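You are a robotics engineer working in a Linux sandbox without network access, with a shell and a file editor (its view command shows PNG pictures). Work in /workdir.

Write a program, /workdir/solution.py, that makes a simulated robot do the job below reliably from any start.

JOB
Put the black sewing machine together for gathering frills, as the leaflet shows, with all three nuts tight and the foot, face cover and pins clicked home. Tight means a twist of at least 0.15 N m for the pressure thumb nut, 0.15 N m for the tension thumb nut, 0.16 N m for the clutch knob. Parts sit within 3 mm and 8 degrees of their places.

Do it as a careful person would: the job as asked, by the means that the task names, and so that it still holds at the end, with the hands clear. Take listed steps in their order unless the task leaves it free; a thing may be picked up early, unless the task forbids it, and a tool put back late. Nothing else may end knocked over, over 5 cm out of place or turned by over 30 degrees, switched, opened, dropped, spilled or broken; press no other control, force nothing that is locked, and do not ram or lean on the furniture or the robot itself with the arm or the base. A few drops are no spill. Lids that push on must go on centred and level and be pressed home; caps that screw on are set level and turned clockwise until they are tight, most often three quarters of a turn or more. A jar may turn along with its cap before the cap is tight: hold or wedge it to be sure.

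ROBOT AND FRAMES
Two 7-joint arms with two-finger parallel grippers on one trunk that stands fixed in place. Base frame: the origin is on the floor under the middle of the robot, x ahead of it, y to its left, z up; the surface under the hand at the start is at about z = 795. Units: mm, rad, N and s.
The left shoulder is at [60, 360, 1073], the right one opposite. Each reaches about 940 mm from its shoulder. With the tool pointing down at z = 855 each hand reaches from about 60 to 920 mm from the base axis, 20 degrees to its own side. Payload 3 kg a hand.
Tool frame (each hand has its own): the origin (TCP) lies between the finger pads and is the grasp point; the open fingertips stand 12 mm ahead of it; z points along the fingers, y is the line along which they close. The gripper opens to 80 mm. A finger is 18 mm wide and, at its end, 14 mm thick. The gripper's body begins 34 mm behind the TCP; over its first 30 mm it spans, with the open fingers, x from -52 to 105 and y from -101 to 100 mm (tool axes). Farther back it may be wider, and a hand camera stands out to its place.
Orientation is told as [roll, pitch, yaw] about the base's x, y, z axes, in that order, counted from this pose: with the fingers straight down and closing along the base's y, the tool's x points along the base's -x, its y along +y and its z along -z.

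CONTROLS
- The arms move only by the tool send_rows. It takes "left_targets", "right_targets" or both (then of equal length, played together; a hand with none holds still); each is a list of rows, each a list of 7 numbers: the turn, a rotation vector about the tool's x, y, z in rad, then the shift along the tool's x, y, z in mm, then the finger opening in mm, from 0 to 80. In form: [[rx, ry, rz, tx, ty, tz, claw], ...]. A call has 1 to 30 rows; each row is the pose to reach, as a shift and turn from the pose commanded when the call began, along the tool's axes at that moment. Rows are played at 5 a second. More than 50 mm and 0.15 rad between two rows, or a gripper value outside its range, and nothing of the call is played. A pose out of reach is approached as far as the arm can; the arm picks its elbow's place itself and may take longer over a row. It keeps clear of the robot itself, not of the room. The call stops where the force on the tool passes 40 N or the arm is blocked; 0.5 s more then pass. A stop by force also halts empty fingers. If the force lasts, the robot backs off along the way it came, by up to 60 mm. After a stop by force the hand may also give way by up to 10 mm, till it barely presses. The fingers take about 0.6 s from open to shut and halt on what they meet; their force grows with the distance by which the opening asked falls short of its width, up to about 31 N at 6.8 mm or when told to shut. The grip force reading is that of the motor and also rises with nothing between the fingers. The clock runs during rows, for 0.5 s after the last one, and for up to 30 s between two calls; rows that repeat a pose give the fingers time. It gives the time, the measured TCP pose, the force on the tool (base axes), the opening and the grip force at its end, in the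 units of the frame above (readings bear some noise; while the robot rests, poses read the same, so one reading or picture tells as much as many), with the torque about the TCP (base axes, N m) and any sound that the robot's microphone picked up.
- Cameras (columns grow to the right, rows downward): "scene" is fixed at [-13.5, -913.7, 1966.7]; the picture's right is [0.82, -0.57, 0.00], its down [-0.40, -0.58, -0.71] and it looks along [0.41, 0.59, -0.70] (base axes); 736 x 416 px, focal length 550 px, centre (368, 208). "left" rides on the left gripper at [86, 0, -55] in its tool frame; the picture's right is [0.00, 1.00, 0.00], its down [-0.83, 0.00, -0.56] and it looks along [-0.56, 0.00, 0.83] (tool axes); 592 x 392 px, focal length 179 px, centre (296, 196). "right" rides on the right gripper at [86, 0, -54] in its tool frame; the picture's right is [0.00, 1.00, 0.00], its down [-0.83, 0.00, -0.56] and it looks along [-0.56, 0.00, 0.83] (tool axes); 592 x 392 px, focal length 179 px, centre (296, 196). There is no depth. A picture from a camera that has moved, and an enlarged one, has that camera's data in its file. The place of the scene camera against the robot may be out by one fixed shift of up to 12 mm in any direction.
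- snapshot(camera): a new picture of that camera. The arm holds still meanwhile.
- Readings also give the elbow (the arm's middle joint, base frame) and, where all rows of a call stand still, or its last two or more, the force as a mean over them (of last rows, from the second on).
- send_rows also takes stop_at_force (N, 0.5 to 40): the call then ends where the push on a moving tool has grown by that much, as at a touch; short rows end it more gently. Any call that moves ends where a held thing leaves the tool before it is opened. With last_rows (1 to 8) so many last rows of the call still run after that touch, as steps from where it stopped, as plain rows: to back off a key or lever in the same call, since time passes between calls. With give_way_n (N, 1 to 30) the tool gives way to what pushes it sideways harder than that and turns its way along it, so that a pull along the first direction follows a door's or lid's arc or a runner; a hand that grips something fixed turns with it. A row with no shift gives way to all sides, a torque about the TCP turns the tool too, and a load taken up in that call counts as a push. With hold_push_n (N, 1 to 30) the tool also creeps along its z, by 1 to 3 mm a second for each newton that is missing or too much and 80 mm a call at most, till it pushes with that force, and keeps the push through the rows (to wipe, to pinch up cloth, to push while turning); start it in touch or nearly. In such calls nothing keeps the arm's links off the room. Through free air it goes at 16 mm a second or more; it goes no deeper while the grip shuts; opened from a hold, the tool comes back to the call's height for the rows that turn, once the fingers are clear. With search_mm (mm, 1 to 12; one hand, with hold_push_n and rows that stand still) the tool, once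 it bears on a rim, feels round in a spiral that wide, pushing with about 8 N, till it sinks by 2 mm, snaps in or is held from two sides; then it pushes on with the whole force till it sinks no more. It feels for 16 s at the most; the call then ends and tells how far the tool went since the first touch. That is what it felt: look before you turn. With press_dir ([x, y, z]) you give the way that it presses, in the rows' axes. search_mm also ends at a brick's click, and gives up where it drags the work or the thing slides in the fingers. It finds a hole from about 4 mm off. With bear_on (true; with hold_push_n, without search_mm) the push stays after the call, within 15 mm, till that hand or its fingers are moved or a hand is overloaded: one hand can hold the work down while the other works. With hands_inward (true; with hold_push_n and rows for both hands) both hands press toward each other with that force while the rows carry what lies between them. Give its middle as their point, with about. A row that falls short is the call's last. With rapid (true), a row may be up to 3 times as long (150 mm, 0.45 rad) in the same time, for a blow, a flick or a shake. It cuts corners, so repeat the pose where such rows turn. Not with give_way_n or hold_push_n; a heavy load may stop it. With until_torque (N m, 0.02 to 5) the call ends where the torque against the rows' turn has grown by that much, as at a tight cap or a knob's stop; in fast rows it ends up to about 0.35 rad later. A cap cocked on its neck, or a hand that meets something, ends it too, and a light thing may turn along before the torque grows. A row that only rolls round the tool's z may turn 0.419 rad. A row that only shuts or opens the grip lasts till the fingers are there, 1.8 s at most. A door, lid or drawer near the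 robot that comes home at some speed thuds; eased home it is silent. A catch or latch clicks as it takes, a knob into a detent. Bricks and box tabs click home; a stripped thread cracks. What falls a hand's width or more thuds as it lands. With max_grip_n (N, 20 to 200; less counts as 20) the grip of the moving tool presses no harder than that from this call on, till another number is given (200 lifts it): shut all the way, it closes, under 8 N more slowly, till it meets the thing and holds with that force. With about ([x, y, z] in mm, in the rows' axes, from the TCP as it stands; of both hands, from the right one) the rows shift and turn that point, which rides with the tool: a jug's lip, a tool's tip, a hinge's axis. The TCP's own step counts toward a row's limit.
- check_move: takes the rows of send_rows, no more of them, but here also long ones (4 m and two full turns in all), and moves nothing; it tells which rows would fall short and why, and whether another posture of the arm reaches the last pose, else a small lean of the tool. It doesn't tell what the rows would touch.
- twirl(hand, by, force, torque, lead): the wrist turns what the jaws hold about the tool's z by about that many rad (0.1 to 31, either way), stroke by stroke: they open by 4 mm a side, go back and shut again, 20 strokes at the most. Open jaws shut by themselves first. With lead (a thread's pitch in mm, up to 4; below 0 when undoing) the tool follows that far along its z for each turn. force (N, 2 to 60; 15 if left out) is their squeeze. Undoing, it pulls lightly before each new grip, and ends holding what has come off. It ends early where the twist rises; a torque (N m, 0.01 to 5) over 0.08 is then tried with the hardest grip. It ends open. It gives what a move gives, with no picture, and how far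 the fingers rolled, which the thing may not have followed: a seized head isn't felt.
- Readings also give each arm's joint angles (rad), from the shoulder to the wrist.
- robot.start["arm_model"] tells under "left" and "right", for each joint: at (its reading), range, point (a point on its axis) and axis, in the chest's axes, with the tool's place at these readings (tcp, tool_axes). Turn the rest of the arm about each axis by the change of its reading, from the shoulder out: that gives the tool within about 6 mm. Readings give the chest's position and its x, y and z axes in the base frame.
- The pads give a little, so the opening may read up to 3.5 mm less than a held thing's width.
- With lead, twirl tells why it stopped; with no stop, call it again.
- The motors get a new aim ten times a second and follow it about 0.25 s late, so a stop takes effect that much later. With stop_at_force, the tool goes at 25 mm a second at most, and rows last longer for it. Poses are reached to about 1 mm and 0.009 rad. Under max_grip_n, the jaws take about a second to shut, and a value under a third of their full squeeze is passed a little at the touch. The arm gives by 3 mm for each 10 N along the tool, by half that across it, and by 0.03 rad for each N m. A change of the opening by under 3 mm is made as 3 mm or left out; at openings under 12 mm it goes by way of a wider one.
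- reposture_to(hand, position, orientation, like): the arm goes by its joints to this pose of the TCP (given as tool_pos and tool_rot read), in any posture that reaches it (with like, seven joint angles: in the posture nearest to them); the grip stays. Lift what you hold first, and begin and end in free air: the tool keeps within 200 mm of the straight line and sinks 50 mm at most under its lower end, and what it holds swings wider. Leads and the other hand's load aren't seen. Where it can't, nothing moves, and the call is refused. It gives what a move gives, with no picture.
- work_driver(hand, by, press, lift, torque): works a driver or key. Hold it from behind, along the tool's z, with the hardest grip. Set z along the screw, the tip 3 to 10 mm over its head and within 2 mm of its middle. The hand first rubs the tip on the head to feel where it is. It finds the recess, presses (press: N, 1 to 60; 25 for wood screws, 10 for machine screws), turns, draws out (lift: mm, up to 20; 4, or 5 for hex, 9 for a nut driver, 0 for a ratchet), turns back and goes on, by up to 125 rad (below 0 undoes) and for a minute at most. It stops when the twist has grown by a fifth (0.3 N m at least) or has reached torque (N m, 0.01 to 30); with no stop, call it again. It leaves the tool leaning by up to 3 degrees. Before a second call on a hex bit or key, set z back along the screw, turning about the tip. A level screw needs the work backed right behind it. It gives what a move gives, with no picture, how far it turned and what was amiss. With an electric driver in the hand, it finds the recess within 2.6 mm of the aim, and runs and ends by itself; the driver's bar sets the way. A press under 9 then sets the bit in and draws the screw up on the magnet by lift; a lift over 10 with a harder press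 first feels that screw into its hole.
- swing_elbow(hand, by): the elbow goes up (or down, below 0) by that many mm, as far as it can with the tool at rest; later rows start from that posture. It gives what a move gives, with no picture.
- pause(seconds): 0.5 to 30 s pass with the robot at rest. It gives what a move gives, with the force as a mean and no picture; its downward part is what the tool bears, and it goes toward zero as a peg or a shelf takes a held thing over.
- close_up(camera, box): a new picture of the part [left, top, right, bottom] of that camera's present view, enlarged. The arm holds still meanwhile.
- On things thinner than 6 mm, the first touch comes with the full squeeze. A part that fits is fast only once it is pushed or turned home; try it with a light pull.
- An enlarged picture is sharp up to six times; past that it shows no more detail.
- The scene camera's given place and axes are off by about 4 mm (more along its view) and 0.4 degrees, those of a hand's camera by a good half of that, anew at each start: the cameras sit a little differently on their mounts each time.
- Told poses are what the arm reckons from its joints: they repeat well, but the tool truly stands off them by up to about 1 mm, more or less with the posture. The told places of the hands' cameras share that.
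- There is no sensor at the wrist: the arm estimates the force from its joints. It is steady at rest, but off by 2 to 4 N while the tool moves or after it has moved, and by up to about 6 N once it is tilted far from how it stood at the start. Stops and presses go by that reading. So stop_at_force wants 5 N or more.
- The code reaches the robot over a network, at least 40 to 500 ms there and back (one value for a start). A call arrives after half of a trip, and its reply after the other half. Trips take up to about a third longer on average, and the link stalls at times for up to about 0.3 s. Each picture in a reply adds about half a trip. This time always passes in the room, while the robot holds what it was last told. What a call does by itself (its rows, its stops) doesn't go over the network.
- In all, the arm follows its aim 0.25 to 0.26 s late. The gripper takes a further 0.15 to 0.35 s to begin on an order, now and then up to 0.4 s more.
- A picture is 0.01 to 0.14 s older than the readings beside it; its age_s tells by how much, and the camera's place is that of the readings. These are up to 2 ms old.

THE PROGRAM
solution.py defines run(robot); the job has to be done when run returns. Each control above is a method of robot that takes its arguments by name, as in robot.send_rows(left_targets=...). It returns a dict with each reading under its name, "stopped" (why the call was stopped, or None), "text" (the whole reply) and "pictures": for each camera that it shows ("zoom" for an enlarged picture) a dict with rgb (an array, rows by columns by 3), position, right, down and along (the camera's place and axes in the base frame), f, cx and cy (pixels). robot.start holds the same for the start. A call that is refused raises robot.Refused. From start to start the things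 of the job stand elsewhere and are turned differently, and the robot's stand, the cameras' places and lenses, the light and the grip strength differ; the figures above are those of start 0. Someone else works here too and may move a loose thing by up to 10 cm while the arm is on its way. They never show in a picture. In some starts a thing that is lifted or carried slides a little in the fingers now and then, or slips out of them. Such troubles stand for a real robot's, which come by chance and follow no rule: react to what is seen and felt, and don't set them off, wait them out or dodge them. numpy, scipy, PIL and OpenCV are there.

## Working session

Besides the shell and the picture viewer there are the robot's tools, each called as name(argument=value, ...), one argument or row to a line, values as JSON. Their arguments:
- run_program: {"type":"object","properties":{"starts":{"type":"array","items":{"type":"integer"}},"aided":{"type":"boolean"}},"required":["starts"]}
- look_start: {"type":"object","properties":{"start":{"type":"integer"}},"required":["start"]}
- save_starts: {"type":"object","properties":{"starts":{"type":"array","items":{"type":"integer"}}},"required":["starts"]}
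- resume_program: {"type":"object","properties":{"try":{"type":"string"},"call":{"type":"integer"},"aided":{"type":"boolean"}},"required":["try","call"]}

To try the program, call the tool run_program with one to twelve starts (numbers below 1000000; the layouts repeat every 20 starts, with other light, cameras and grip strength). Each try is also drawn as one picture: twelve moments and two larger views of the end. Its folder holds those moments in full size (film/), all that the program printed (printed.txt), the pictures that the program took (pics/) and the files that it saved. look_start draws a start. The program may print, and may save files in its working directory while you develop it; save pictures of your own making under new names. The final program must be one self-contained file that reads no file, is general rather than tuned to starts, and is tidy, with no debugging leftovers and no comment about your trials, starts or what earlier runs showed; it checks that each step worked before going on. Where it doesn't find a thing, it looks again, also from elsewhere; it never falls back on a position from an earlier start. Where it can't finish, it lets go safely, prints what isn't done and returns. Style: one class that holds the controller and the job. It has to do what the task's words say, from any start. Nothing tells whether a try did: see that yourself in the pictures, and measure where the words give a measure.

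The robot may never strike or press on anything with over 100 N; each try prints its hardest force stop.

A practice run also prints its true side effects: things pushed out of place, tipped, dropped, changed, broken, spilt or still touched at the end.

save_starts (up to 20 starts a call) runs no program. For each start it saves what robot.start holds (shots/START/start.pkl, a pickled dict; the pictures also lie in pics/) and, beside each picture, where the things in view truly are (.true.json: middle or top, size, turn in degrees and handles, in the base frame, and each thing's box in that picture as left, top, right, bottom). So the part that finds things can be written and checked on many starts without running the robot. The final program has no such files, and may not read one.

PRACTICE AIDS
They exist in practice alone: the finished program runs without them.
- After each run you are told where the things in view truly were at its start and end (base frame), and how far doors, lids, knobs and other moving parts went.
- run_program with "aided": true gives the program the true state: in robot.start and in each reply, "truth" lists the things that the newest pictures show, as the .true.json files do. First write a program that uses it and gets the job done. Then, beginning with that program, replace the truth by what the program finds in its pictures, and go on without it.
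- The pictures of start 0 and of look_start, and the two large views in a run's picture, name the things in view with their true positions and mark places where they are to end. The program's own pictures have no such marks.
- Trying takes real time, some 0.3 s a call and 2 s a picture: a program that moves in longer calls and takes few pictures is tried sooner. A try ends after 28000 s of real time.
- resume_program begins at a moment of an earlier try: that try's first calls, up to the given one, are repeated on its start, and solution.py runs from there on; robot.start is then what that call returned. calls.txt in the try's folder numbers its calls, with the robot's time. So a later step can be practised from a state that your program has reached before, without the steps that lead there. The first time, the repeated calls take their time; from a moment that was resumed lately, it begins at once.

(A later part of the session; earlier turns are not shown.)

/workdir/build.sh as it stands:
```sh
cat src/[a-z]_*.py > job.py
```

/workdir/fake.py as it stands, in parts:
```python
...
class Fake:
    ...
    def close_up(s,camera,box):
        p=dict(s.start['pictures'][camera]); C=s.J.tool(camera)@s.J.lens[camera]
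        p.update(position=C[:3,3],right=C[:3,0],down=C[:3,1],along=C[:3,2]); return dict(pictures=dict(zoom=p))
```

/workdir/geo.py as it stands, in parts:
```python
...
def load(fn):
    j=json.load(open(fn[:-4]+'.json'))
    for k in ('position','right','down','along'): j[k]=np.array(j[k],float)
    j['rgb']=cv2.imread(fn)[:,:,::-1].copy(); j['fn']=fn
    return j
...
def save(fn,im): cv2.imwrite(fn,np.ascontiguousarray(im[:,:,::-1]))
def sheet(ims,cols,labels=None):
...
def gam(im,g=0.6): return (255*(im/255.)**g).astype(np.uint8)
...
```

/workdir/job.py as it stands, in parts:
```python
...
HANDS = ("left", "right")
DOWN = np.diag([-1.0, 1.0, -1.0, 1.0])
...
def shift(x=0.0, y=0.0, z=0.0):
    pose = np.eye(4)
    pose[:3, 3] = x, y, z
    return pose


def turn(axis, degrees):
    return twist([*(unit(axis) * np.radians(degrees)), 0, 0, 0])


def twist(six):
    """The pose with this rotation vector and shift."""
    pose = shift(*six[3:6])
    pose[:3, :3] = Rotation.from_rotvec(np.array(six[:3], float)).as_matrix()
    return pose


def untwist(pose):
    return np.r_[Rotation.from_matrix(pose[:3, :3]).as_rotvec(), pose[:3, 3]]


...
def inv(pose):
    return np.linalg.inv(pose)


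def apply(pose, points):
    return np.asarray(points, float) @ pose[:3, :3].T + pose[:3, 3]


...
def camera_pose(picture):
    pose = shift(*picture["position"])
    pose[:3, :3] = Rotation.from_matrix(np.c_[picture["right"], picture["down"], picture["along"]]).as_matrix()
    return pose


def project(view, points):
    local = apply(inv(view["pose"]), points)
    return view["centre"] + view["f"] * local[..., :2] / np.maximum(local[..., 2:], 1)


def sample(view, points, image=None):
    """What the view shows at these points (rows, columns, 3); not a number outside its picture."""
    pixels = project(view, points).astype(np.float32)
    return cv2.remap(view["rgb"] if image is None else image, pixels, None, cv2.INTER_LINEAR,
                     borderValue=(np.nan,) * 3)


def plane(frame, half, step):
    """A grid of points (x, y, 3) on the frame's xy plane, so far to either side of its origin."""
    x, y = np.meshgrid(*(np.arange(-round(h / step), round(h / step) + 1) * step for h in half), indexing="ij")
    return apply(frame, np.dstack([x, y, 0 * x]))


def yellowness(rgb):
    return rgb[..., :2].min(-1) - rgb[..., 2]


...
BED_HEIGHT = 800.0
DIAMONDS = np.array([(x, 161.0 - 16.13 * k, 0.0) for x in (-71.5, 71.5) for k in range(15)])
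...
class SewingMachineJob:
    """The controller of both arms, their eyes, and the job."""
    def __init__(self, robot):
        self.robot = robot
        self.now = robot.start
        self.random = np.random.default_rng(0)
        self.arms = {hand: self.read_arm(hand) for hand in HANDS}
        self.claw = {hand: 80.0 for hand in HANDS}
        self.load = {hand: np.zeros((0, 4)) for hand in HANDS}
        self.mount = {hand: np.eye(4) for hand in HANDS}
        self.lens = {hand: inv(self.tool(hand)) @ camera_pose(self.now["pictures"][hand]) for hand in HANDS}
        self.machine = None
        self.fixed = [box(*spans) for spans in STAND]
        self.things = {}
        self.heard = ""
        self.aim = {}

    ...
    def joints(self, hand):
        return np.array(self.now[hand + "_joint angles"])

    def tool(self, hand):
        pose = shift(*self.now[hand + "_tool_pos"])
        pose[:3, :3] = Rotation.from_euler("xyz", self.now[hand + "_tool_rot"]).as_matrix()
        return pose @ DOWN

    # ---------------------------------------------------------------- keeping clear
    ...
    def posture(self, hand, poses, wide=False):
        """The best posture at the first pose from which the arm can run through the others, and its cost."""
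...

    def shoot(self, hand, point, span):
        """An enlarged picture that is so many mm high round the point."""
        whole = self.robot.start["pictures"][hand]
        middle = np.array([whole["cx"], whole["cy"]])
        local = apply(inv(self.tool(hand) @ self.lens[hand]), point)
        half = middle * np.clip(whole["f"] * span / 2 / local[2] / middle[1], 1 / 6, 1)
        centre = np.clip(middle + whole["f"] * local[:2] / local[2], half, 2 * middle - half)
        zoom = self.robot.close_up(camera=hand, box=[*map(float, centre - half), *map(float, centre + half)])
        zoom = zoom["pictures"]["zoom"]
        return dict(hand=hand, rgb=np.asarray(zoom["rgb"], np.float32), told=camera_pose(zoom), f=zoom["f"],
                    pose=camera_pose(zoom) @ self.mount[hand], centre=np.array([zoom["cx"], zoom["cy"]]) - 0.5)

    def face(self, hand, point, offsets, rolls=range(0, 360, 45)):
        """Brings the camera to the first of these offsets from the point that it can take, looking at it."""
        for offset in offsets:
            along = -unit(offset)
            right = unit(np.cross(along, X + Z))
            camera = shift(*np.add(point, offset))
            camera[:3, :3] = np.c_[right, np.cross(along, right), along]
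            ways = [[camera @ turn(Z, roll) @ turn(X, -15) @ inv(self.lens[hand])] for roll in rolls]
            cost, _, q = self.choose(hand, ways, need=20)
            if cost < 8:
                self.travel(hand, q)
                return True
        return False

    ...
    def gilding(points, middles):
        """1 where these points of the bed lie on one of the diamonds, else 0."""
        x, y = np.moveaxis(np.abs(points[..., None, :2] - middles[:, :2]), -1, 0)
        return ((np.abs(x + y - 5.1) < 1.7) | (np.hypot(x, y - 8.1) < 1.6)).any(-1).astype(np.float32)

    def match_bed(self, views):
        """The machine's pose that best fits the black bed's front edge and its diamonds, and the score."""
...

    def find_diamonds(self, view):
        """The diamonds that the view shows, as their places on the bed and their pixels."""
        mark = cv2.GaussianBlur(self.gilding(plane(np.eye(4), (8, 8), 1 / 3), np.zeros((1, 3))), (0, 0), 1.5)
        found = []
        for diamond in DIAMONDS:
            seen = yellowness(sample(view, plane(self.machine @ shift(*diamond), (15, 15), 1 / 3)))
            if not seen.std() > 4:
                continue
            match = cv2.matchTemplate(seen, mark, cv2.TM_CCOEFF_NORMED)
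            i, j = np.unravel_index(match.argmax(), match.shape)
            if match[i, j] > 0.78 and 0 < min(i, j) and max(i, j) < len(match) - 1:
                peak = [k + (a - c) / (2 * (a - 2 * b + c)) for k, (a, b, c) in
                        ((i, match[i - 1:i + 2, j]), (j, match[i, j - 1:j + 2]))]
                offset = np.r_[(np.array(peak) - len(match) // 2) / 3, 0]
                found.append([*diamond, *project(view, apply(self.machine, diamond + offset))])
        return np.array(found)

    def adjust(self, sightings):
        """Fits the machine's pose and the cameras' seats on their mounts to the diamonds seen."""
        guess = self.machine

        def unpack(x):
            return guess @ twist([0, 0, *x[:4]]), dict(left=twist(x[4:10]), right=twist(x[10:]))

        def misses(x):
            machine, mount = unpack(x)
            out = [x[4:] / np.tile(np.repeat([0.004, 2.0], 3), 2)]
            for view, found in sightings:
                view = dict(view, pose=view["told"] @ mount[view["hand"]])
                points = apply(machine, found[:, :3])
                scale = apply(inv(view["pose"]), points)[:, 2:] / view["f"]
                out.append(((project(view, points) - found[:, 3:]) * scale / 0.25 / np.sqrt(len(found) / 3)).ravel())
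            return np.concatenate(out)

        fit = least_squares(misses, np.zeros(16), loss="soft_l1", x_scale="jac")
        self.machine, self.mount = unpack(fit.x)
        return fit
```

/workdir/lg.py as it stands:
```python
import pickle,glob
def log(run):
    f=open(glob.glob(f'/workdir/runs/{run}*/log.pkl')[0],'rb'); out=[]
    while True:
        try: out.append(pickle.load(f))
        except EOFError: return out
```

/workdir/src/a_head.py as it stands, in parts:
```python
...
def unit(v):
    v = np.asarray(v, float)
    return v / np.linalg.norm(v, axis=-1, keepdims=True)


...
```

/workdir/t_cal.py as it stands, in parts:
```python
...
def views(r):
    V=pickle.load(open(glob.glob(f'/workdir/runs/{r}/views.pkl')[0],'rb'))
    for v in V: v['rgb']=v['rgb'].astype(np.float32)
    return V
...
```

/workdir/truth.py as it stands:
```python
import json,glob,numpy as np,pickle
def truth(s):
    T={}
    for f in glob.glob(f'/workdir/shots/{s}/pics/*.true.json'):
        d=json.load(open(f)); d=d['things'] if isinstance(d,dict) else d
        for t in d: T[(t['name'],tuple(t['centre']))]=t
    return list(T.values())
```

```bash
cd /workdir; python3 - <<'E'
import re
s=open('src/d_eyes.py').read()
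a=s.index('    def shoot'); b=s.index('    def face')
s=s[:a]+'''    def shoot(self, hand, point, span):
        """An enlarged picture that is so many mm high round the point."""
        whole = self.robot.start["pictures"][hand]
        middle = np.array([whole["cx"], whole["cy"]])
        local = apply(inv(self.eye(hand)), point)
        half = middle * np.clip(whole["f"] * span / 2 / local[2] / middle[1], 1 / 6, 1)
        centre = np.clip(middle + whole["f"] * local[:2] / local[2], half, 2 * middle - half)
        zoom = self.robot.close_up(camera=hand, box=[*map(float, centre - half), *map(float, centre + half)])
        zoom = zoom["pictures"]["zoom"]
        view = dict(hand=hand, rgb=np.asarray(zoom["rgb"], np.float32), told=camera_pose(zoom), f=zoom["f"],
                    screws=self.screws(hand), centre=np.array([zoom["cx"], zoom["cy"]]) - 0.5)
        return self.corrected(view)

    def corrected(self, view):
        hand = view["hand"]
        return dict(view, pose=twist(self.bias[hand] @ view["screws"]) @ view["told"] @ self.mount[hand])

    def eye(self, hand):
        return self.tool(hand) @ self.lens[hand] @ self.mount[hand]

'''+s[b:]
a=s.index('    def find_diamonds')
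s=s[:a]+'''    def find_diamonds(self, view):
        """The diamonds that the view shows, as their places on the bed and their pixels."""
        middle = shift(0, 48, 0)
        rows = cv2.GaussianBlur(self.gilding(plane(middle, (80, 140), 1), DIAMONDS), (0, 0), 1)
        seen = np.nan_to_num(np.clip(yellowness(sample(view, plane(self.machine @ middle, (104, 164), 1))), 0, 80))
        match = cv2.matchTemplate(seen - cv2.blur(seen, (15, 15)), rows, cv2.TM_CCORR)
        bed = self.machine @ shift(*np.subtract(np.unravel_index(match.argmax(), match.shape), 24))
        mark = cv2.GaussianBlur(self.gilding(plane(np.eye(4), (8, 8), 1 / 3), np.zeros((1, 3))), (0, 0), 1.5)
        found = []
        for diamond in DIAMONDS:
            seen = yellowness(sample(view, plane(bed @ shift(*diamond), (14, 14), 1 / 3)))
            if not seen.std() > 4:
                continue
            match = cv2.matchTemplate(seen, mark, cv2.TM_CCOEFF_NORMED)
            i, j = np.unravel_index(match.argmax(), match.shape)
            if match[i, j] > 0.78 and 0 < min(i, j) and max(i, j) < len(match) - 1:
                peak = [k + (a - c) / (2 * (a - 2 * b + c)) for k, (a, b, c) in
                        ((i, match[i - 1:i + 2, j]), (j, match[i, j - 1:j + 2]))]
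                offset = np.r_[(np.array(peak) - len(match) // 2) / 3, 0]
                found.append([*diamond, *project(view, apply(bed, diamond + offset))])
        return np.array(found)

    def adjust(self, sightings):
        """Fits the machine's pose, the cameras' seats and the joints' zeros to the diamonds seen.

        Gives how far each sighting then misses.
        """
        guess = self.machine
        spread = np.tile(np.repeat([0.004, 2.0, 0.0012], (3, 3, 7)), 2)

        def misses(x):
            self.machine = guess @ twist([0, 0, *x[:4]])
            for hand, own in zip(HANDS, x[4:].reshape(2, 13)):
                self.mount[hand], self.bias[hand] = twist(own[:6]), own[6:]
            out = []
            for view, found in sightings:
                view, points = self.corrected(view), apply(self.machine, found[:, :3])
                out.append((project(view, points) - found[:, 3:]) * apply(inv(view["pose"]), points)[:, 2:] / view["f"])
            return out

        def weighted(x):
            return np.concatenate([x[4:] / spread, [(guess[2, 3] + x[3] - BED_HEIGHT) / 2]]
                                  + [miss.ravel() / 0.06 / np.sqrt(len(miss)) for miss in misses(x)])

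        fit = least_squares(weighted, np.zeros(30), loss="soft_l1", x_scale="jac")
        return np.array([np.median(np.linalg.norm(miss, axis=1)) for miss in misses(fit.x)])
'''
open('src/d_eyes.py','w').write(s)
s=open('src/c_motion.py').read()
s=s.replace('''        self.lens = {hand: inv(self.tool(hand))''','''        self.bias = {hand: np.zeros(7) for hand in HANDS}
        self.lens = {hand: inv(self.tool(hand))''')
s=s.replace('''    def tool(self, hand):
        pose = shift(*self.now[hand + "_tool_pos"])
        pose[:3, :3] = Rotation.from_euler("xyz", self.now[hand + "_tool_rot"]).as_matrix()
        return pose @ DOWN
''','''    def screws(self, hand):
        """For each joint, the twist that the hand gets from a turn of it in the present posture."""
        arm, links = self.arms[hand], self.links(hand, self.joints(hand))[0, :7]
        axis = (links[:, :3, :3] @ arm["axis"][..., None])[..., 0]
        point = (links[:, :3, :3] @ arm["point"][..., None])[..., 0] + links[:, :3, 3]
        return np.c_[axis, np.cross(point, axis)]

    def slant(self, hand):
        """What turns a pose that the arm tells into the true one."""
        return twist(self.bias[hand] @ self.screws(hand))

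    def told(self, hand):
        pose = shift(*self.now[hand + "_tool_pos"])
        pose[:3, :3] = Rotation.from_euler("xyz", self.now[hand + "_tool_rot"]).as_matrix()
        return pose @ DOWN

    def tool(self, hand):
        return self.slant(hand) @ self.told(hand)
''')
open('src/c_motion.py','w').write(s)
E
sh build.sh
cat > t_cal2.py <<'E'
from t_cal import views
from job import *
import pickle,glob,time
from geo import save,sheet,gam
from fake import Fake
from lg import log
np.set_printoptions(precision=2,suppress=True,linewidth=190)
def calibrated(f,verbose=False):
    k=int(f.split('start')[-1]); V=views(f.split('/')[-1]); J=SewingMachineJob(Fake(k)); t=time.time(); L=log(f.split('/')[-1])
    for v in V:
        h=v['hand']; tool=v['told']@inv(J.lens[h])
        J.now=min(L,key=lambda a:np.linalg.norm(np.array(a[3][h+'_tool_pos'])-tool[:3,3]))[3]; v['screws']=J.screws(h)
    sc,J.machine=J.match_bed([v for v in V if v['tag']=='coarse'])
    S=[(v,d) for v in V if v['tag'] in('cal',) for d in [J.find_diamonds(J.corrected(v))] if len(d)>4]
    e=J.adjust(S)
    V=[J.corrected(v) for v in V]
    if verbose: print(k,round(sc,2),untwist(J.machine)[2:]*[1000,1,1,1],[len(s[1]) for s in S],e,round(time.time()-t,1))
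    return J,V
if __name__=='__main__':
  D={}
  for f in sorted(glob.glob('runs/017*')):
    J,V=calibrated(f,True); J.robot=None
    for v in V: v['rgb']=v['rgb'].astype(np.uint8)
    D[int(f[-3:])]=(J.machine,V)
  pickle.dump(D,open('D017.pkl','wb'))
E
python3 t_cal2.py
```

```text
100 0.88 [ 46.68 552.2   90.36 785.41] [14, 18, 13, 20, 24, 16, 15, 13, 15, 23, 16, 18] [ 0.62  3.35 10.75  2.13  5.63  3.14  0.8  14.04  1.83  0.71  0.68  3.02] 2.7
101 0.87 [ -0.58 489.86 121.93 800.61] [14, 19, 18, 14, 18, 16, 15, 13, 15, 23, 16, 18] [ 0.07  0.43  0.76  0.64  0.4  14.38  0.04  0.09  0.07  0.09  0.04  0.08] 1.8
102 0.92 [  2.34 539.77 173.52 804.15] [14, 19, 18, 20, 20, 16, 15, 13, 15, 26, 16, 17] [ 1.75  0.19  0.56  0.62  1.66 12.78  0.28 15.    0.11  0.25  0.18  0.52] 1.8
103 0.84 [  1.97 639.75 -78.08 801.64] [14, 18, 18, 24, 26, 20, 15, 13, 15, 14, 15, 19] [ 0.19 16.44  0.06  0.15  0.11  0.22  0.61 15.31  0.13  0.15  0.15  0.28] 1.8
107 0.65 [  -0.25  538.6  -129.83  800.38] [14, 18, 18, 24, 25, 19, 15, 11, 15, 22, 17, 18] [ 0.05  0.09  0.05  0.08  0.11  0.1   0.18 15.78  0.14  0.11  0.22  0.27] 1.7
108 0.88 [ 95.26 480.75 487.25 740.05] [13, 8, 17, 16, 11] [1.92 5.11 6.82 1.54 0.08] 1.4
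109 0.67 [  2.67 441.91 -28.91 800.98] [14, 18, 18, 24, 25, 17, 15, 14, 15, 12, 16, 17] [ 0.22 15.89  0.62  0.94  0.4   3.17  0.09  0.16  0.2   0.14  0.12  0.12] 1.9
111 0.93 [ -8.81 540.01 268.4  800.56] [14, 19, 18, 19, 19, 16, 15, 14, 16, 15, 15, 16] [10.54 21.76 10.35  9.36  1.56  4.86  0.26 16.3   0.19  0.19  0.15  0.14] 2.1
```

```bash
cd /workdir; python3 - <<'E'
s=open('src/d_eyes.py').read()
s=s.replace('''rows, cv2.TM_CCORR)
''','''rows, cv2.TM_CCORR)
        match *= 1 - (plane(np.eye(4), (24, 24), 1) ** 2).sum(-1) / 1000
''')
open('src/d_eyes.py','w').write(s)
s=open('t_cal2.py').read()
s=s.replace('''    S=[(v,d) for v in V if v['tag'] in('cal',) for d in [J.find_diamonds(J.corrected(v))] if len(d)>4]
    e=J.adjust(S)
''','''    S=[]
    for v in V:
        if v['tag']=='cal':
            d=J.find_diamonds(J.corrected(v))
            if len(d)>4: S.append((v,d)); e=J.adjust(S)
''')
open('t_cal2.py','w').write(s)
E
sh build.sh; python3 t_cal2.py
```

```text
100 0.88 [ -0.24 539.49  70.3  800.11] [14, 18, 13, 20, 24, 16, 15, 14, 15, 23, 17, 18] [0.13 0.05 0.09 0.12 0.12 0.12 0.09 0.13 0.11 0.05 0.15 0.05] 3.2
101 0.87 [ -2.62 489.14 120.76 800.8 ] [14, 19, 18, 14, 18, 16, 15, 12, 14, 23, 15, 18] [0.06 0.08 0.05 0.11 0.18 0.11 0.05 0.09 0.09 0.09 0.05 0.09] 3.1
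102 0.92 [ -0.29 538.9  170.71 800.36] [14, 18, 18, 19, 20, 16, 15, 13, 15, 25, 16, 17] [0.14 0.09 0.21 0.13 0.2  0.07 0.04 0.05 0.1  0.13 0.09 0.09] 3.2
103 0.84 [  0.92 639.8  -79.03 800.57] [14, 18, 18, 24, 26, 20, 15, 13, 15, 14, 15, 19] [0.08 0.08 0.05 0.06 0.05 0.06 0.05 0.06 0.11 0.08 0.06 0.16] 3.3
107 0.65 [  -0.76  538.94 -129.59  800.06] [14, 18, 18, 24, 25, 21, 15, 11, 15, 22, 15, 17] [0.06 0.09 0.06 0.11 0.13 0.14 0.14 0.11 0.08 0.16 0.11 0.08] 3.1
108 0.88 [  0.83 489.83 403.9  800.11] [13, 8, 17, 17, 11] [0.04 0.03 0.05 0.05 0.02] 1.3
109 0.67 [ -1.91 440.42 -30.06 799.8 ] [14, 18, 18, 24, 25, 17, 15, 14, 14, 12, 16, 17] [0.09 0.29 0.05 0.2  0.12 0.09 0.05 0.14 0.09 0.12 0.09 0.22] 3.3
111 0.93 [  0.91 540.22 270.91 800.35] [14, 19, 18, 20, 19, 16, 15, 15, 16, 15, 15, 17] [0.07 0.14 0.06 0.1  0.1  0.08 0.06 0.05 0.04 0.08 0.08 0.04] 3.5
```

```bash
cd /workdir; cat > t_par.py <<'E'
from job import *
import pickle,time
from geo import save,sheet,gam
np.set_printoptions(precision=2,suppress=True,linewidth=190)
D=pickle.load(open('D017.pkl','rb')); del D[108]
for k,(M,V) in D.items():
    for v in V: v['rgb']=v['rgb'].astype(np.float32)
def gridim(v,F,half,step,tick=5):
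    im=np.nan_to_num(sample(v,plane(F,half,step))).astype(np.uint8); im=gam(im,0.8).copy()
    n0,n1=im.shape[0]//2,im.shape[1]//2
    for t in range(-100,101,tick):
        u=int(round(t/step))
        if abs(u)<n0: im[n0+u,::5]=(0,255,255) if t else (255,0,0); cv2.putText(im,str(t),(0,n0+u),0,0.3,(255,255,0))
        if abs(u)<n1: im[::5,n1+u]=(0,255,255) if t else (255,0,0); cv2.putText(im,str(t),(n1+u-6,8),0,0.3,(255,255,0))
    return im
E
cat > v3.py <<'E'
from t_par import *
ims=[]
for k in (100,101,107,111):
  for v in D[k][1]:
    if v.get('name')=='gathering foot':
        t=v['truth']
        for z in (3,32): ims.append(gridim(v,shift(*t['centre'][:2],740+z)@turn(Z,t['yaw']+90),(26,20),0.125))
save('v/a.png',sheet(ims,4))
ims=[]
for k in (100,107):
  for n,z,h in (('bobbin cover plate',3.5,(45,45)),('face cover',5.5,(70,45)),('spoked hand wheel',27,(70,70))):
   for v in D[k][1]:
    if v.get('name')==n:
        t=v['truth']; ims.append(gridim(v,shift(*t['centre'][:2],740+z)@turn(Z,t['yaw']),h,0.3,10))
save('v/b.png',sheet(ims,3))
E
python3 v3.py
```

```text
(no output)
```

View /workdir/v/a.png

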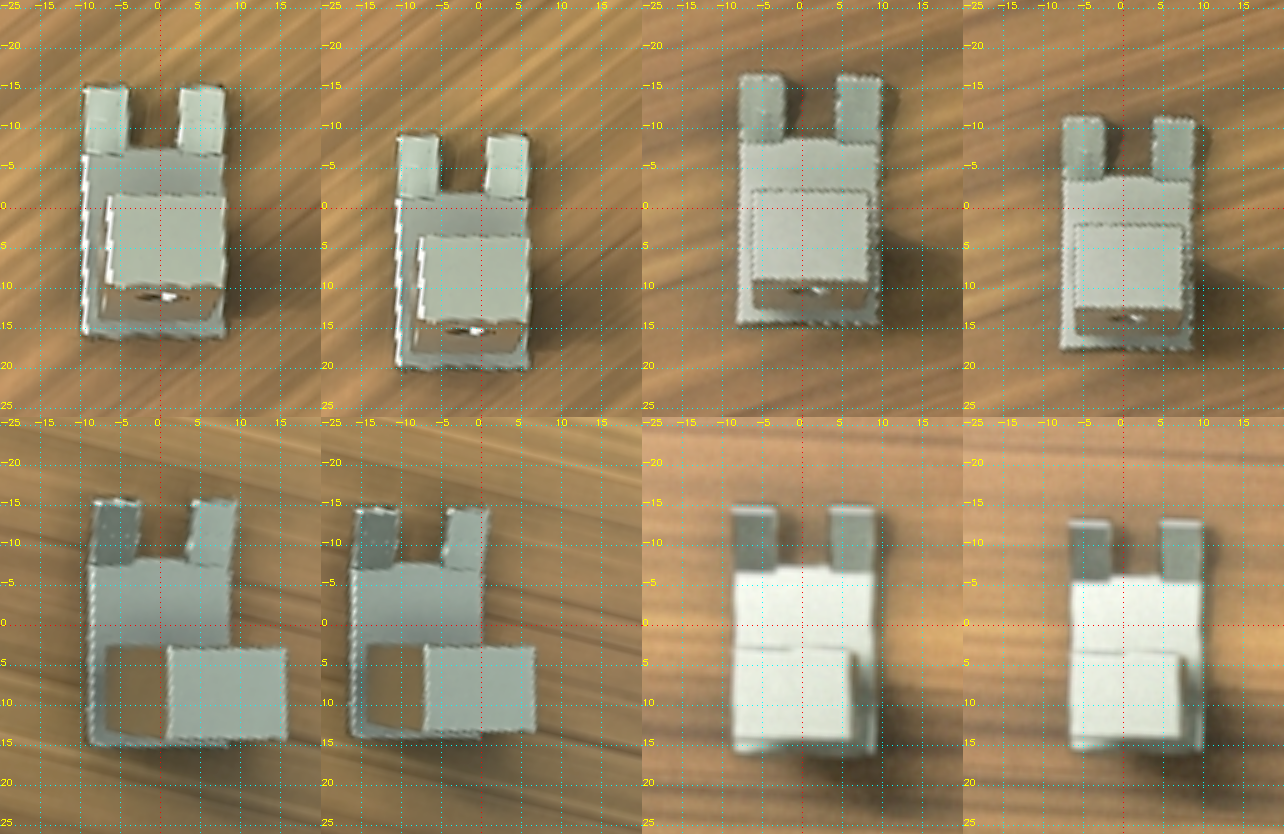

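View /workdir/v/b.png

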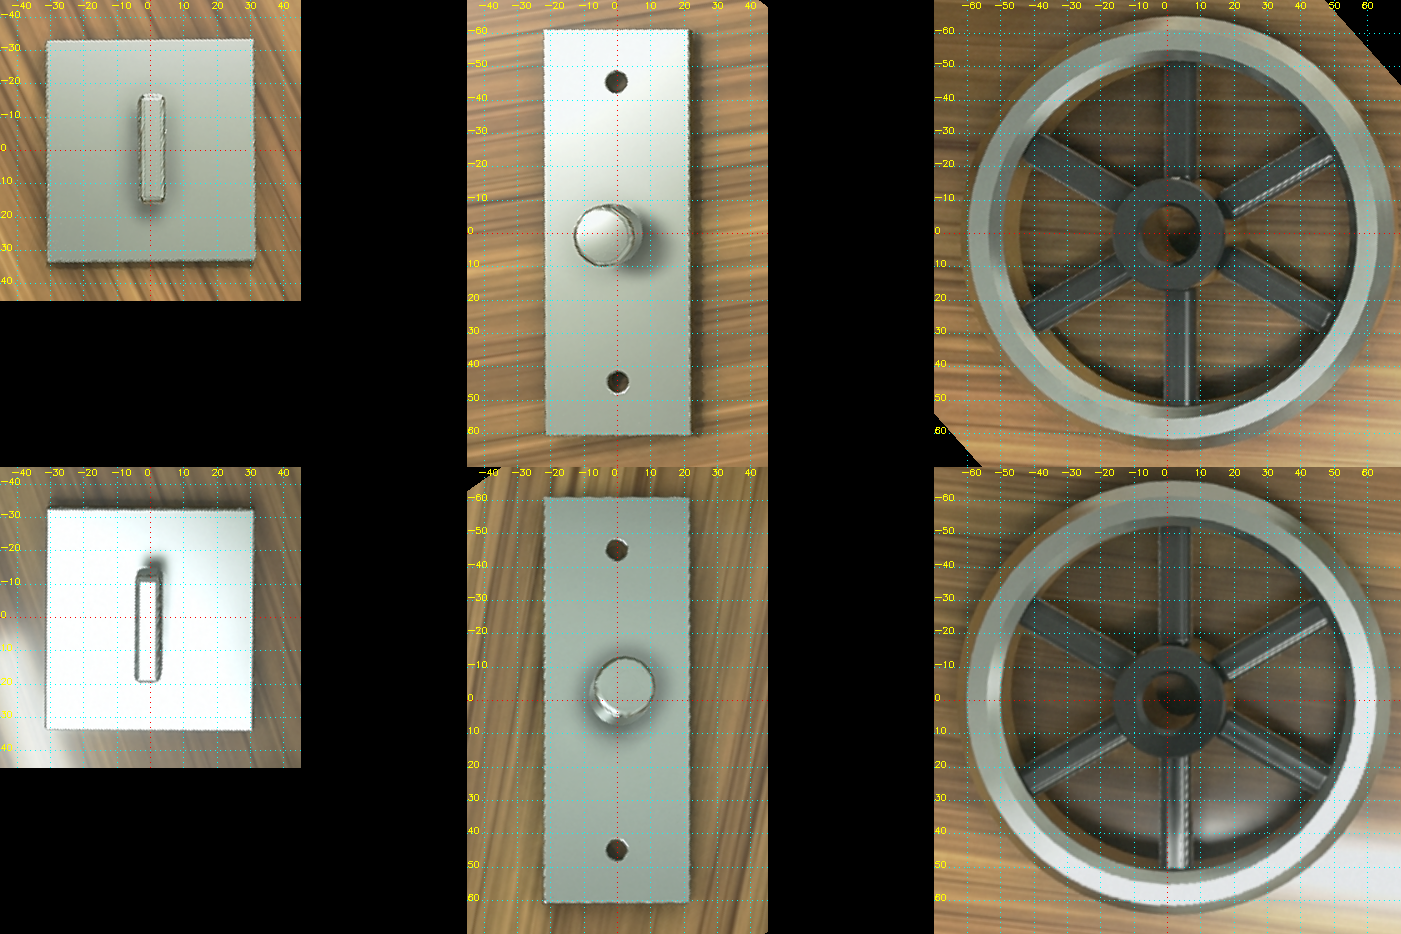

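```bash
cd /workdir; cat > v4.py <<'E'
from t_par import *
a=np.linspace(0,2*np.pi,72,endpoint=False); r=np.arange(1,24,0.1)
R={}
def prof(v,c):
    P=c+np.dstack([np.outer(r,np.cos(a)),np.outer(r,np.sin(a)),np.zeros((len(r),72))])
    s=sample(v,P); return np.sqrt(np.linalg.norm(s[6:]-s[:-6],axis=2))
for k,(M,V) in D.items():
    for v in V:
        if v['tag']!='part' or v['name'] in('spoked hand wheel','face cover','bobbin cover plate','gathering foot'): continue
        t=v['truth']; c=np.array([*t['centre'][:2],t['foot_top_z'][1]]); 
        for st in (0.6,0.6,0.3,0.15):
            C=[c+(i*st,j*st,0) for i in range(-2,3) for j in range(-2,3)]
            c=max(C,key=lambda c:(prof(v,c).mean(1)**4).sum())
        R.setdefault(t['name'],[]).append((prof(v,c).mean(1),c[:2]-t['centre'][:2]))
from scipy.signal import find_peaks
for n,L in R.items():
    m=np.mean([l[0] for l in L],0); p=find_peaks(m,prominence=0.3)[0]
    print(n,[(round(r[i+3],1),round(m[i],1)) for i in p],'offs',np.abs([l[1] for l in L]).mean(0))
E
python3 v4.py | sed 's/np.float..//g'
cat > v5.py <<'E'
from t_par import *
from truth import truth
ims=[]
for k,(M,V) in D.items():
    t=[t for t in truth(k%20) if t['name']=='clutch washer'][0]
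    v=[v for v in V if v.get('name')=='clutch washer'][0]
    ims.append(gridim(v,shift(*t['centre'][:2],760)@turn(Z,t['yaw'])@shift(-45,30,0),(85,62),0.35,10))
save('v/a.png',sheet(ims[:4],4))
E
python3 v5.py
```

```text
tension thumb nut [((4.3), (12.0)), ((12.7), (11.2)), ((13.5), (6.5)), ((16.5), (3.1)), ((19.2), (3.0))] offs [0.15 1.2 ]
cotton reel [((3.8), (13.0)), ((5.4), (6.0)), ((16.1), (11.6))] offs [0.69 0.43]
pressure thumb nut [((4.2), (12.2)), ((11.8), (11.7))] offs [0.81 0.41]
short spring [((6.2), (8.2))] offs [0.73 1.03]
bobbin case [((11.5), (8.0)), ((14.7), (7.5))] offs [0.45 0.45]
clutch washer [((2.2), (7.3)), ((4.9), (12.5)), ((15.3), (11.7))] offs [0.54 0.39]
wound bobbin [((3.2), (12.2)), ((9.9), (10.1))] offs [0.64 0.51]
long spring [((5.4), (12.6)), ((6.7), (12.1))] offs [0.58 0.35]
```

View /workdir/v/a.png

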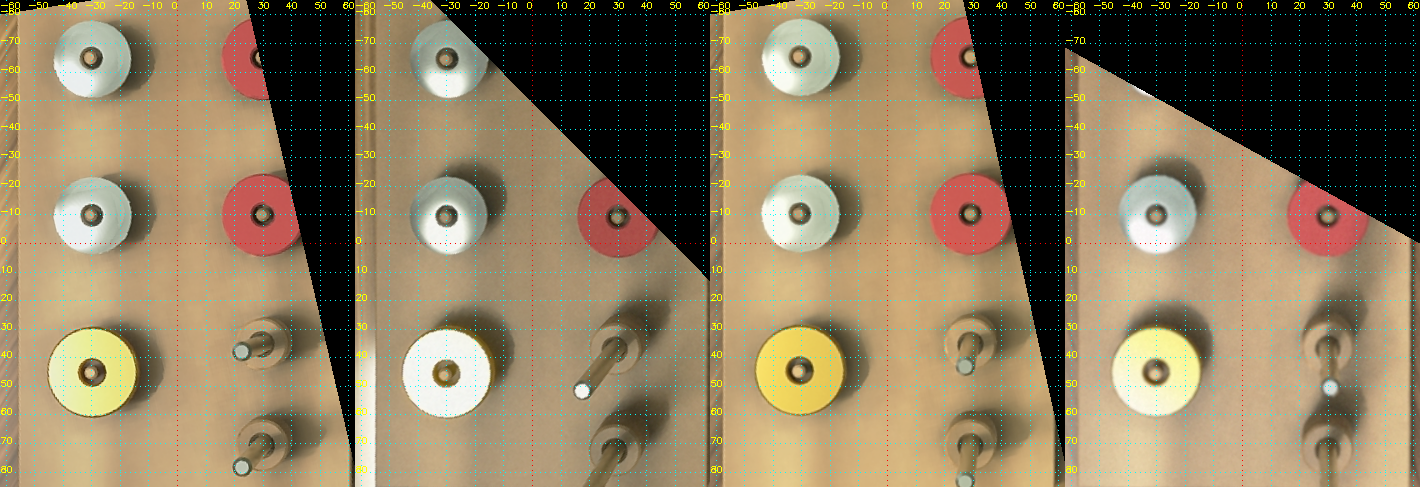

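```bash
cd /workdir; cat >> src/a_head.py <<'E'


def rim(radius, z, count=None):
    """Points on a level circle, each with the direction across it."""
    angle = np.linspace(0, 2 * np.pi, count or int(np.clip(3 * radius, 10, 40)), endpoint=False)
    across = np.c_[np.cos(angle), np.sin(angle), 0 * angle]
    return np.c_[radius * across + z * Z, across]


def outline(corners, z, spacing):
    """Points on a level chain of edges, each with the direction across it."""
    corners, points = np.c_[corners, np.full(len(corners), z)], []
    for a, b in zip(corners, corners[1:]):
        count = max(2, round(np.linalg.norm(b - a) / spacing))
        points += [[*(a + (b - a) * (k + 0.5) / count), *np.cross(unit(b - a), Z)] for k in range(count)]
    return np.array(points)


def oblong(x, y, z, spacing):
    return outline([(-x, -y), (x, -y), (x, y), (-x, y), (-x, -y)], z, spacing)
E
cat > src/b_kinds.py <<'E'

# The kinds of parts, each in a frame under its middle (the foot's is under its shank, toes to -x).
# size: half length, half width, height. edges: what shows from above, the plainest first.
# face: where its colour shows. period: the turn after which it looks the same, 0 if it is round.
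KINDS = dict(
    case=dict(size=(15.3, 15.3, 11), edges=[rim(14.9, 11), rim(11.4, 11)], face=rim(13.2, 11), colour="black"),
    bobbin=dict(size=(10, 10, 11.5), edges=[rim(9.9, 11.3), rim(3.2, 11.3)], face=rim(6.5, 11.3), colour="steel"),
    plate=dict(size=(33.5, 31.5, 14), edges=[oblong(33, 31, 3.5, 7), oblong(15, 3.4, 14, 7)],
               face=oblong(26, 24, 3.5, 10), colour="steel", period=180),
    foot=dict(size=(24, 9, 32), face=np.vstack([oblong(2.5, 4.5, 32, 4), oblong(0.5, 6, 3, 4) - np.r_[12 * X, 0, 0, 0]]),
              edges=[outline([(-6, 8.7), (-23.6, 8.7), (-23.6, 3.2), (-15.8, 3.2), (-15.8, -3.2), (-23.6, -3.2),
                              (-23.6, -8.7), (-6, -8.7)], 3, 2.5), oblong(5.2, 7.1, 32, 2.5)],
              colour="steel", period=360),
    cover=dict(size=(61, 22, 23), face=oblong(53, 16, 5.5, 12), colour="steel", period=180,
               edges=[oblong(60.8, 22, 5.5, 9), *(rim(3.2, 5.5, 6) + np.r_[x * X, 0, 0, 0] for x in (-45, 45))]),
    disc=dict(size=(13, 13, 4), edges=[rim(13.2, 3), rim(4, 4)], face=rim(8.5, 4), colour="steel", tray=True),
    short_spring=dict(size=(8, 8, 12), edges=[rim(8.2, 11), rim(6.1, 11)], face=rim(7.2, 11.5), colour="brass"),
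    tension_nut=dict(size=(13, 13, 13), edges=[rim(12.7, 13), rim(4.3, 13)], face=rim(8.5, 13), colour="brass"),
    long_spring=dict(size=(6.7, 6.7, 19), edges=[rim(6.8, 18.3), rim(5.2, 18.3)], face=rim(6, 18.7), colour="steel"),
    pressure_nut=dict(size=(12, 12, 16), edges=[rim(11.8, 16), rim(4.2, 16)], face=rim(8, 16), colour="steel"),
    wheel=dict(size=(65, 65, 27), edges=[rim(53.5, 27), rim(61.5, 27), rim(16.5, 27), rim(8.5, 27)],
               face=rim(57.5, 27), colour="steel"),
    washer=dict(size=(15.5, 15.5, 4), edges=[rim(15.3, 4), rim(4.9, 4)], face=rim(10, 4), colour="brass", tray=True),
    knob=dict(size=(22.3, 22.3, 17), edges=[rim(22, 11)], face=rim(12, 15), colour="steel"),
    pin=dict(size=(3, 3, 60), edges=[rim(2.6, 60)], face=rim(1, 60), colour="steel", tray=True),
    felt=dict(size=(14.3, 14.3, 4), edges=[rim(14.3, 4), rim(3.8, 4)], face=rim(9, 4), colour="red", tray=True),
    reel=dict(size=(16, 16, 42), edges=[rim(16.1, 42), rim(3.8, 42)], face=rim(11, 42), colour="steel"))
TRAY_HEIGHT = 16.2
E
cat > src/e_parts.py <<'E'

    @staticmethod
    def blotch(view, pose):
        """How many mm a pixel of the view covers at the pose."""
        return np.linalg.norm(pose[:3, 3] - view["pose"][:3, 3]) / view["f"]

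    def scan(self, view, kind, frame, half, yaws=(-180, 180)):
        """The places within so far of the frame's origin where the view looks most like a part of this kind."""
        model = KINDS[kind]
        level, reach = model["edges"][0][0, 2], np.hypot(*model["size"][:2])
        edges = np.vstack([e for e in model["edges"] if abs(e[0, 2] - level) < 2])
        step = max(0.5, 0.9 * self.blotch(view, frame), reach / 60)
        points = plane(frame @ shift(z=level), np.add(half, reach + step), step)
        seen = sample(view, points)
        gx, gy = (np.nan_to_num(cv2.Sobel(np.sqrt(seen), cv2.CV_32F, *d)) for d in ((0, 1), (1, 0)))
        field = ((gx + 1j * gy) ** 2).sum(2) / ((gx ** 2 + gy ** 2).sum(2) + 25)
        tint = np.nan_to_num(self.tint(seen, model["colour"])).astype(np.float32)
        border = round(reach / step) + 1
        rows, columns = np.array(tint.shape) - 2 * border

        def moved(image, point):
            i, j = np.round(point[:2] / step).astype(int) + border
            return image[i:i + rows, j:j + columns]

        period = model.get("period", 0)
        angles = np.arange(yaws[0], min(yaws[1], yaws[0] + period), min(10, 150 * step / reach)) if period else [0]
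        best, best_yaw = np.zeros((rows, columns), np.float32), np.zeros((rows, columns))
        for yaw in angles:
            spin = turn(Z, yaw)
            across = apply(spin, edges[:, 3:]) @ (1, -1j, 0)
            score = sum(moved(field, p) * np.complex64(n * n) for p, n in zip(apply(spin, edges[:, :3]), across)).real
            face = apply(spin, model["face"][::2, :3])
            score *= (0.3 + 0.7 * sum(moved(tint, p) for p in face) / len(face)) / len(edges)
            best_yaw[score > best] = yaw
            best = np.maximum(best, score)
        peaks = np.argwhere((best == ndimage.maximum_filter(best, int(20 / step))) & (best > 0.15))
        peaks = sorted(map(tuple, peaks), key=lambda peak: -best[peak])
        return [(best[peak], frame @ shift(*(np.array(peak) - (rows // 2, columns // 2)) * step) @ turn(Z, best_yaw[peak]))
                for peak in peaks[:6]]

    @staticmethod
    def tint(rgb, colour):
        """From 0 to 1, how well these pixels fit the colour."""
        red, green, blue = np.moveaxis(rgb + 8, -1, 0)
        grey = np.clip((blue / red - 0.62) / 0.16, 0, 1)
        if colour == "brass":
            yellow = np.clip((green - blue) / red / 0.15 - 1.6, 0, 1) * np.clip((green / red - 0.62) / 0.1, 0, 1)
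            return np.maximum(yellow, np.clip((green - 230) / 20, 0, 1))
        if colour == "red":
            return np.clip((0.68 - green / red) / 0.08, 0, 1) * np.clip((blue / green - 0.75) / 0.1, 0, 1)
        return grey * np.clip((200 - green) / 40, 0, 1) if colour == "black" else grey

    def contrasts(self, view, edges, poses):
        """The change of colour across and along each of the edge points, for each of the poses."""
        poses, reach = np.reshape(poses, (-1, 4, 4)), max(0.25, 0.8 * self.blotch(view, np.reshape(poses, (-1, 4, 4))[0]))
        out = []
        for way in (edges[:, 3:], np.cross(Z, edges[:, 3:])):
            a, b = (np.sqrt(sample(view, (edges[:, :3] + side * way) @ poses[:, :3, :3].mT + poses[:, None, :3, 3]))
                    for side in (-reach, reach))
            out.append(np.nan_to_num(((a - b) ** 2).sum(2)))
        return out

    def settle(self, view, kind, pose, freedoms=None):
        """The pose nearby at which the part's edges fit the view best, and how well, from 0 to 1."""
        model = KINDS[kind]
        edges, swing = np.vstack(model["edges"]), 1 / max(model["size"][:2])
        if freedoms is None:
            freedoms = [np.r_[0, 0, 0, X], np.r_[0, 0, 0, Y]] + [np.r_[swing * Z, 0, 0, 0]] * ("period" in model)
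        steps = np.stack(np.meshgrid(*[(0, -1, 1, -2, 2)] * len(freedoms)), -1).reshape(-1, len(freedoms)) @ freedoms
        for size in np.array([1, 1, 0.5, 0.25, 0.1]) * max(0.4, self.blotch(view, pose)):
            poses = pose @ np.array([twist(step * size) for step in steps])
            across, along = self.contrasts(view, edges, poses)
            pose = poses[(across ** 0.25 - 0.5 * along ** 0.25).sum(1).argmax()]
        across, along = self.contrasts(view, edges, pose)
        tint = np.nan_to_num(self.tint(sample(view, apply(pose, model["face"][None, :, :3])), model["colour"]))
        return ((across - along) / (across + along + 2)).mean() * (0.3 + 0.7 * tint.mean()), pose
E
sh build.sh
cat > t_det.py <<'E'
from t_par import *
from fake import Fake
from truth import truth
J=SewingMachineJob(Fake(0))
NM={'bobbin case':'case','wound bobbin':'bobbin','bobbin cover plate':'plate','gathering foot':'foot','face cover':'cover','tension disc':'disc','short spring':'short_spring','tension thumb nut':'tension_nut','long spring':'long_spring','pressure thumb nut':'pressure_nut','spoked hand wheel':'wheel','clutch washer':'washer','spool felt':'felt','cotton reel':'reel'}
def base(kind): return 740+(TRAY_HEIGHT if KINDS[kind].get('tray') else 0)
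if __name__=='__main__':
  R={}
  for k,(M,V) in D.items():
    for v in V:
        if v['tag']!='part': continue
        t=v['truth']; sc={}
        for kind in KINDS:
            if kind=='pin': continue
            c=J.scan(v,kind,shift(*t['centre'][:2],base(kind)),(14,14),(-60,60) if kind=='foot' else (-180,180))
            sc[kind]=J.settle(v,kind,c[0][1]) if c else (0,None)
        n=NM[t['name']]; o=max((x for x in sc if x!=n),key=lambda x:sc[x][0])
        R.setdefault(n,[]).append(f"{sc[n][0]:.2f}/{o[:5]}{sc[o][0]:.2f}")
  for n in R: print(n,*R[n])
E
time python3 t_det.py
```

```text
tension_nut 0.92/washe0.33
reel 0.94/long_0.38 0.93/knob0.38 0.92/washe0.34 0.94/knob0.36 0.93/knob0.32 0.93/long_0.35 0.95/long_0.34 0.94/knob0.35 0.92/long_0.36 0.89/knob0.35 0.96/knob0.37 0.90/long_0.39 0.93/long_0.30 0.94/knob0.38
pressure_nut 0.88/tensi0.59 0.88/tensi0.63 0.75/disc0.32 0.87/disc0.50 0.94/disc0.31 0.95/tensi0.76 0.90/disc0.36
short_spring 0.60/long_0.23 0.65/long_0.20 0.65/long_0.30 0.62/long_0.28 0.66/long_0.24 0.63/long_0.21 0.53/long_0.17
wheel 0.40/reel0.36 0.48/reel0.47 0.47/reel0.58 0.47/reel0.41 0.41/reel0.39 0.52/reel0.50 0.46/reel0.42
case 0.84/disc0.45 0.88/bobbi0.48 0.84/disc0.43 0.48/disc0.32 0.68/disc0.37 0.63/disc0.36 0.78/bobbi0.52
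plate 0.73/foot0.14 0.81/long_0.23 0.84/foot0.25 0.87/long_0.26 0.86/foot0.22 0.85/long_0.28 0.78/foot0.19
cover 0.90/bobbi0.44 0.90/bobbi0.30 0.92/bobbi0.29 0.88/bobbi0.25 0.86/bobbi0.36 0.92/bobbi0.32 0.89/long_0.27
washer 0.77/tensi0.20 0.87/long_0.40 0.92/tensi0.23 0.91/reel0.26 0.75/tensi0.21 0.93/tensi0.23 0.93/reel0.41
bobbin 0.81/press0.28 0.92/press0.39 0.88/press0.28 0.92/long_0.31 0.91/press0.29 0.88/press0.35 0.81/press0.30
foot 0.75/long_0.21 0.77/bobbi0.22 0.69/press0.25 0.71/bobbi0.25 0.69/long_0.21 0.69/bobbi0.24 0.71/long_0.25
long_spring 0.85/short0.33 0.81/short0.25 0.85/short0.29 0.83/short0.30 0.84/short0.18 0.88/cover0.24
real	0m16.870s
user	0m16.123s
sys	0m0.932s
```

```bash
cd /workdir; cat > v6.py <<'E'
from t_det import *
from scipy.signal import find_peaks
P=[]
for k,(M,V) in D.items():
    v=[v for v in V if v.get('name')=='spoked hand wheel'][0]; t=v['truth']
    c=J.scan(v,'wheel',shift(*t['centre'][:2],740),(14,14)); s,p=J.settle(v,'wheel',c[0][1]); print(round(s,2),p[:2,3]-t['centre'][:2],round(c[0][0],2))
    r=np.arange(5,70,0.25); row=[]
    for z in (27,22,17):
        o=[]
        for x in r:
            a,b=J.contrasts(v,rim(x,z,40),p); o.append(((a-b)/(a+b+2)).mean())
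        row.append(o)
    P.append(row)
for z,m in zip((27,22,17),np.mean(P,0)): print(z,[(float(r[i]),round(float(m[i]),2)) for i in find_peaks(m,prominence=0.1)[0]])
ims=[]
for k,(M,V) in D.items():
    best=[]
    for v in V:
        if v['tag']=='wide':
            for s,p in J.scan(v,'knob',M@shift(*v['at'],TABLE),(260,260))[:2]: best.append((J.settle(v,'knob',p),v))
    best.sort(key=lambda b:-b[0][0])
    for (s,p),v in best[:2]:
        ims.append(gridim(v,p@shift(z=11),(35,35),0.3,10)); print(k,round(s,2),apply(inv(M),p[:3,3]))
save('v/a.png',sheet(ims,7))
E
time python3 v6.py
```

```text
0.4 [-0.23 -1.46] 0.59
0.48 [-0.07  0.04] 0.68
0.47 [-0.97  0.77] 0.64
0.47 [ 1.19 -0.58] 0.69
0.41 [-0.02 -1.19] 0.67
0.52 [-0.11 -0.34] 0.66
0.46 [ 0.63 -0.3 ] 0.65
27 [(8.5, 0.53), (16.5, 0.48), (51.5, 0.37), (55.25, 0.78), (61.5, 0.75), (65.75, 0.2)]
22 [(9.0, 0.34), (17.25, 0.28), (52.5, 0.68), (55.75, 0.52), (62.5, 0.46), (65.75, 0.54)]
17 [(7.0, 0.24), (16.25, 0.18), (54.0, 0.43), (66.5, 0.39)]
100 0.79 [-15.52 143.28 -60.3 ]
100 0.77 [ 11.57 141.47 -60.3 ]
101 0.86 [ 12.3  142.76 -60.3 ]
101 0.77 [-14.99 143.22 -60.3 ]
102 0.83 [ 11.32 142.4  -60.3 ]
102 0.79 [-15.02 143.37 -60.3 ]
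103 0.78 [ 11.16 142.16 -60.3 ]
103 0.61 [ -37.51 -257.58  -60.3 ]
107 0.83 [ 12.19 142.64 -60.3 ]
107 0.74 [-14.94 143.17 -60.3 ]
109 0.87 [ 12.5  142.21 -60.3 ]
109 0.67 [-15.79 141.93 -60.3 ]
111 0.77 [ 12.18 142.82 -60.3 ]
111 0.58 [-14.5  143.91 -60.3 ]
real	0m5.411s
user	0m5.025s
sys	0m0.653s
```

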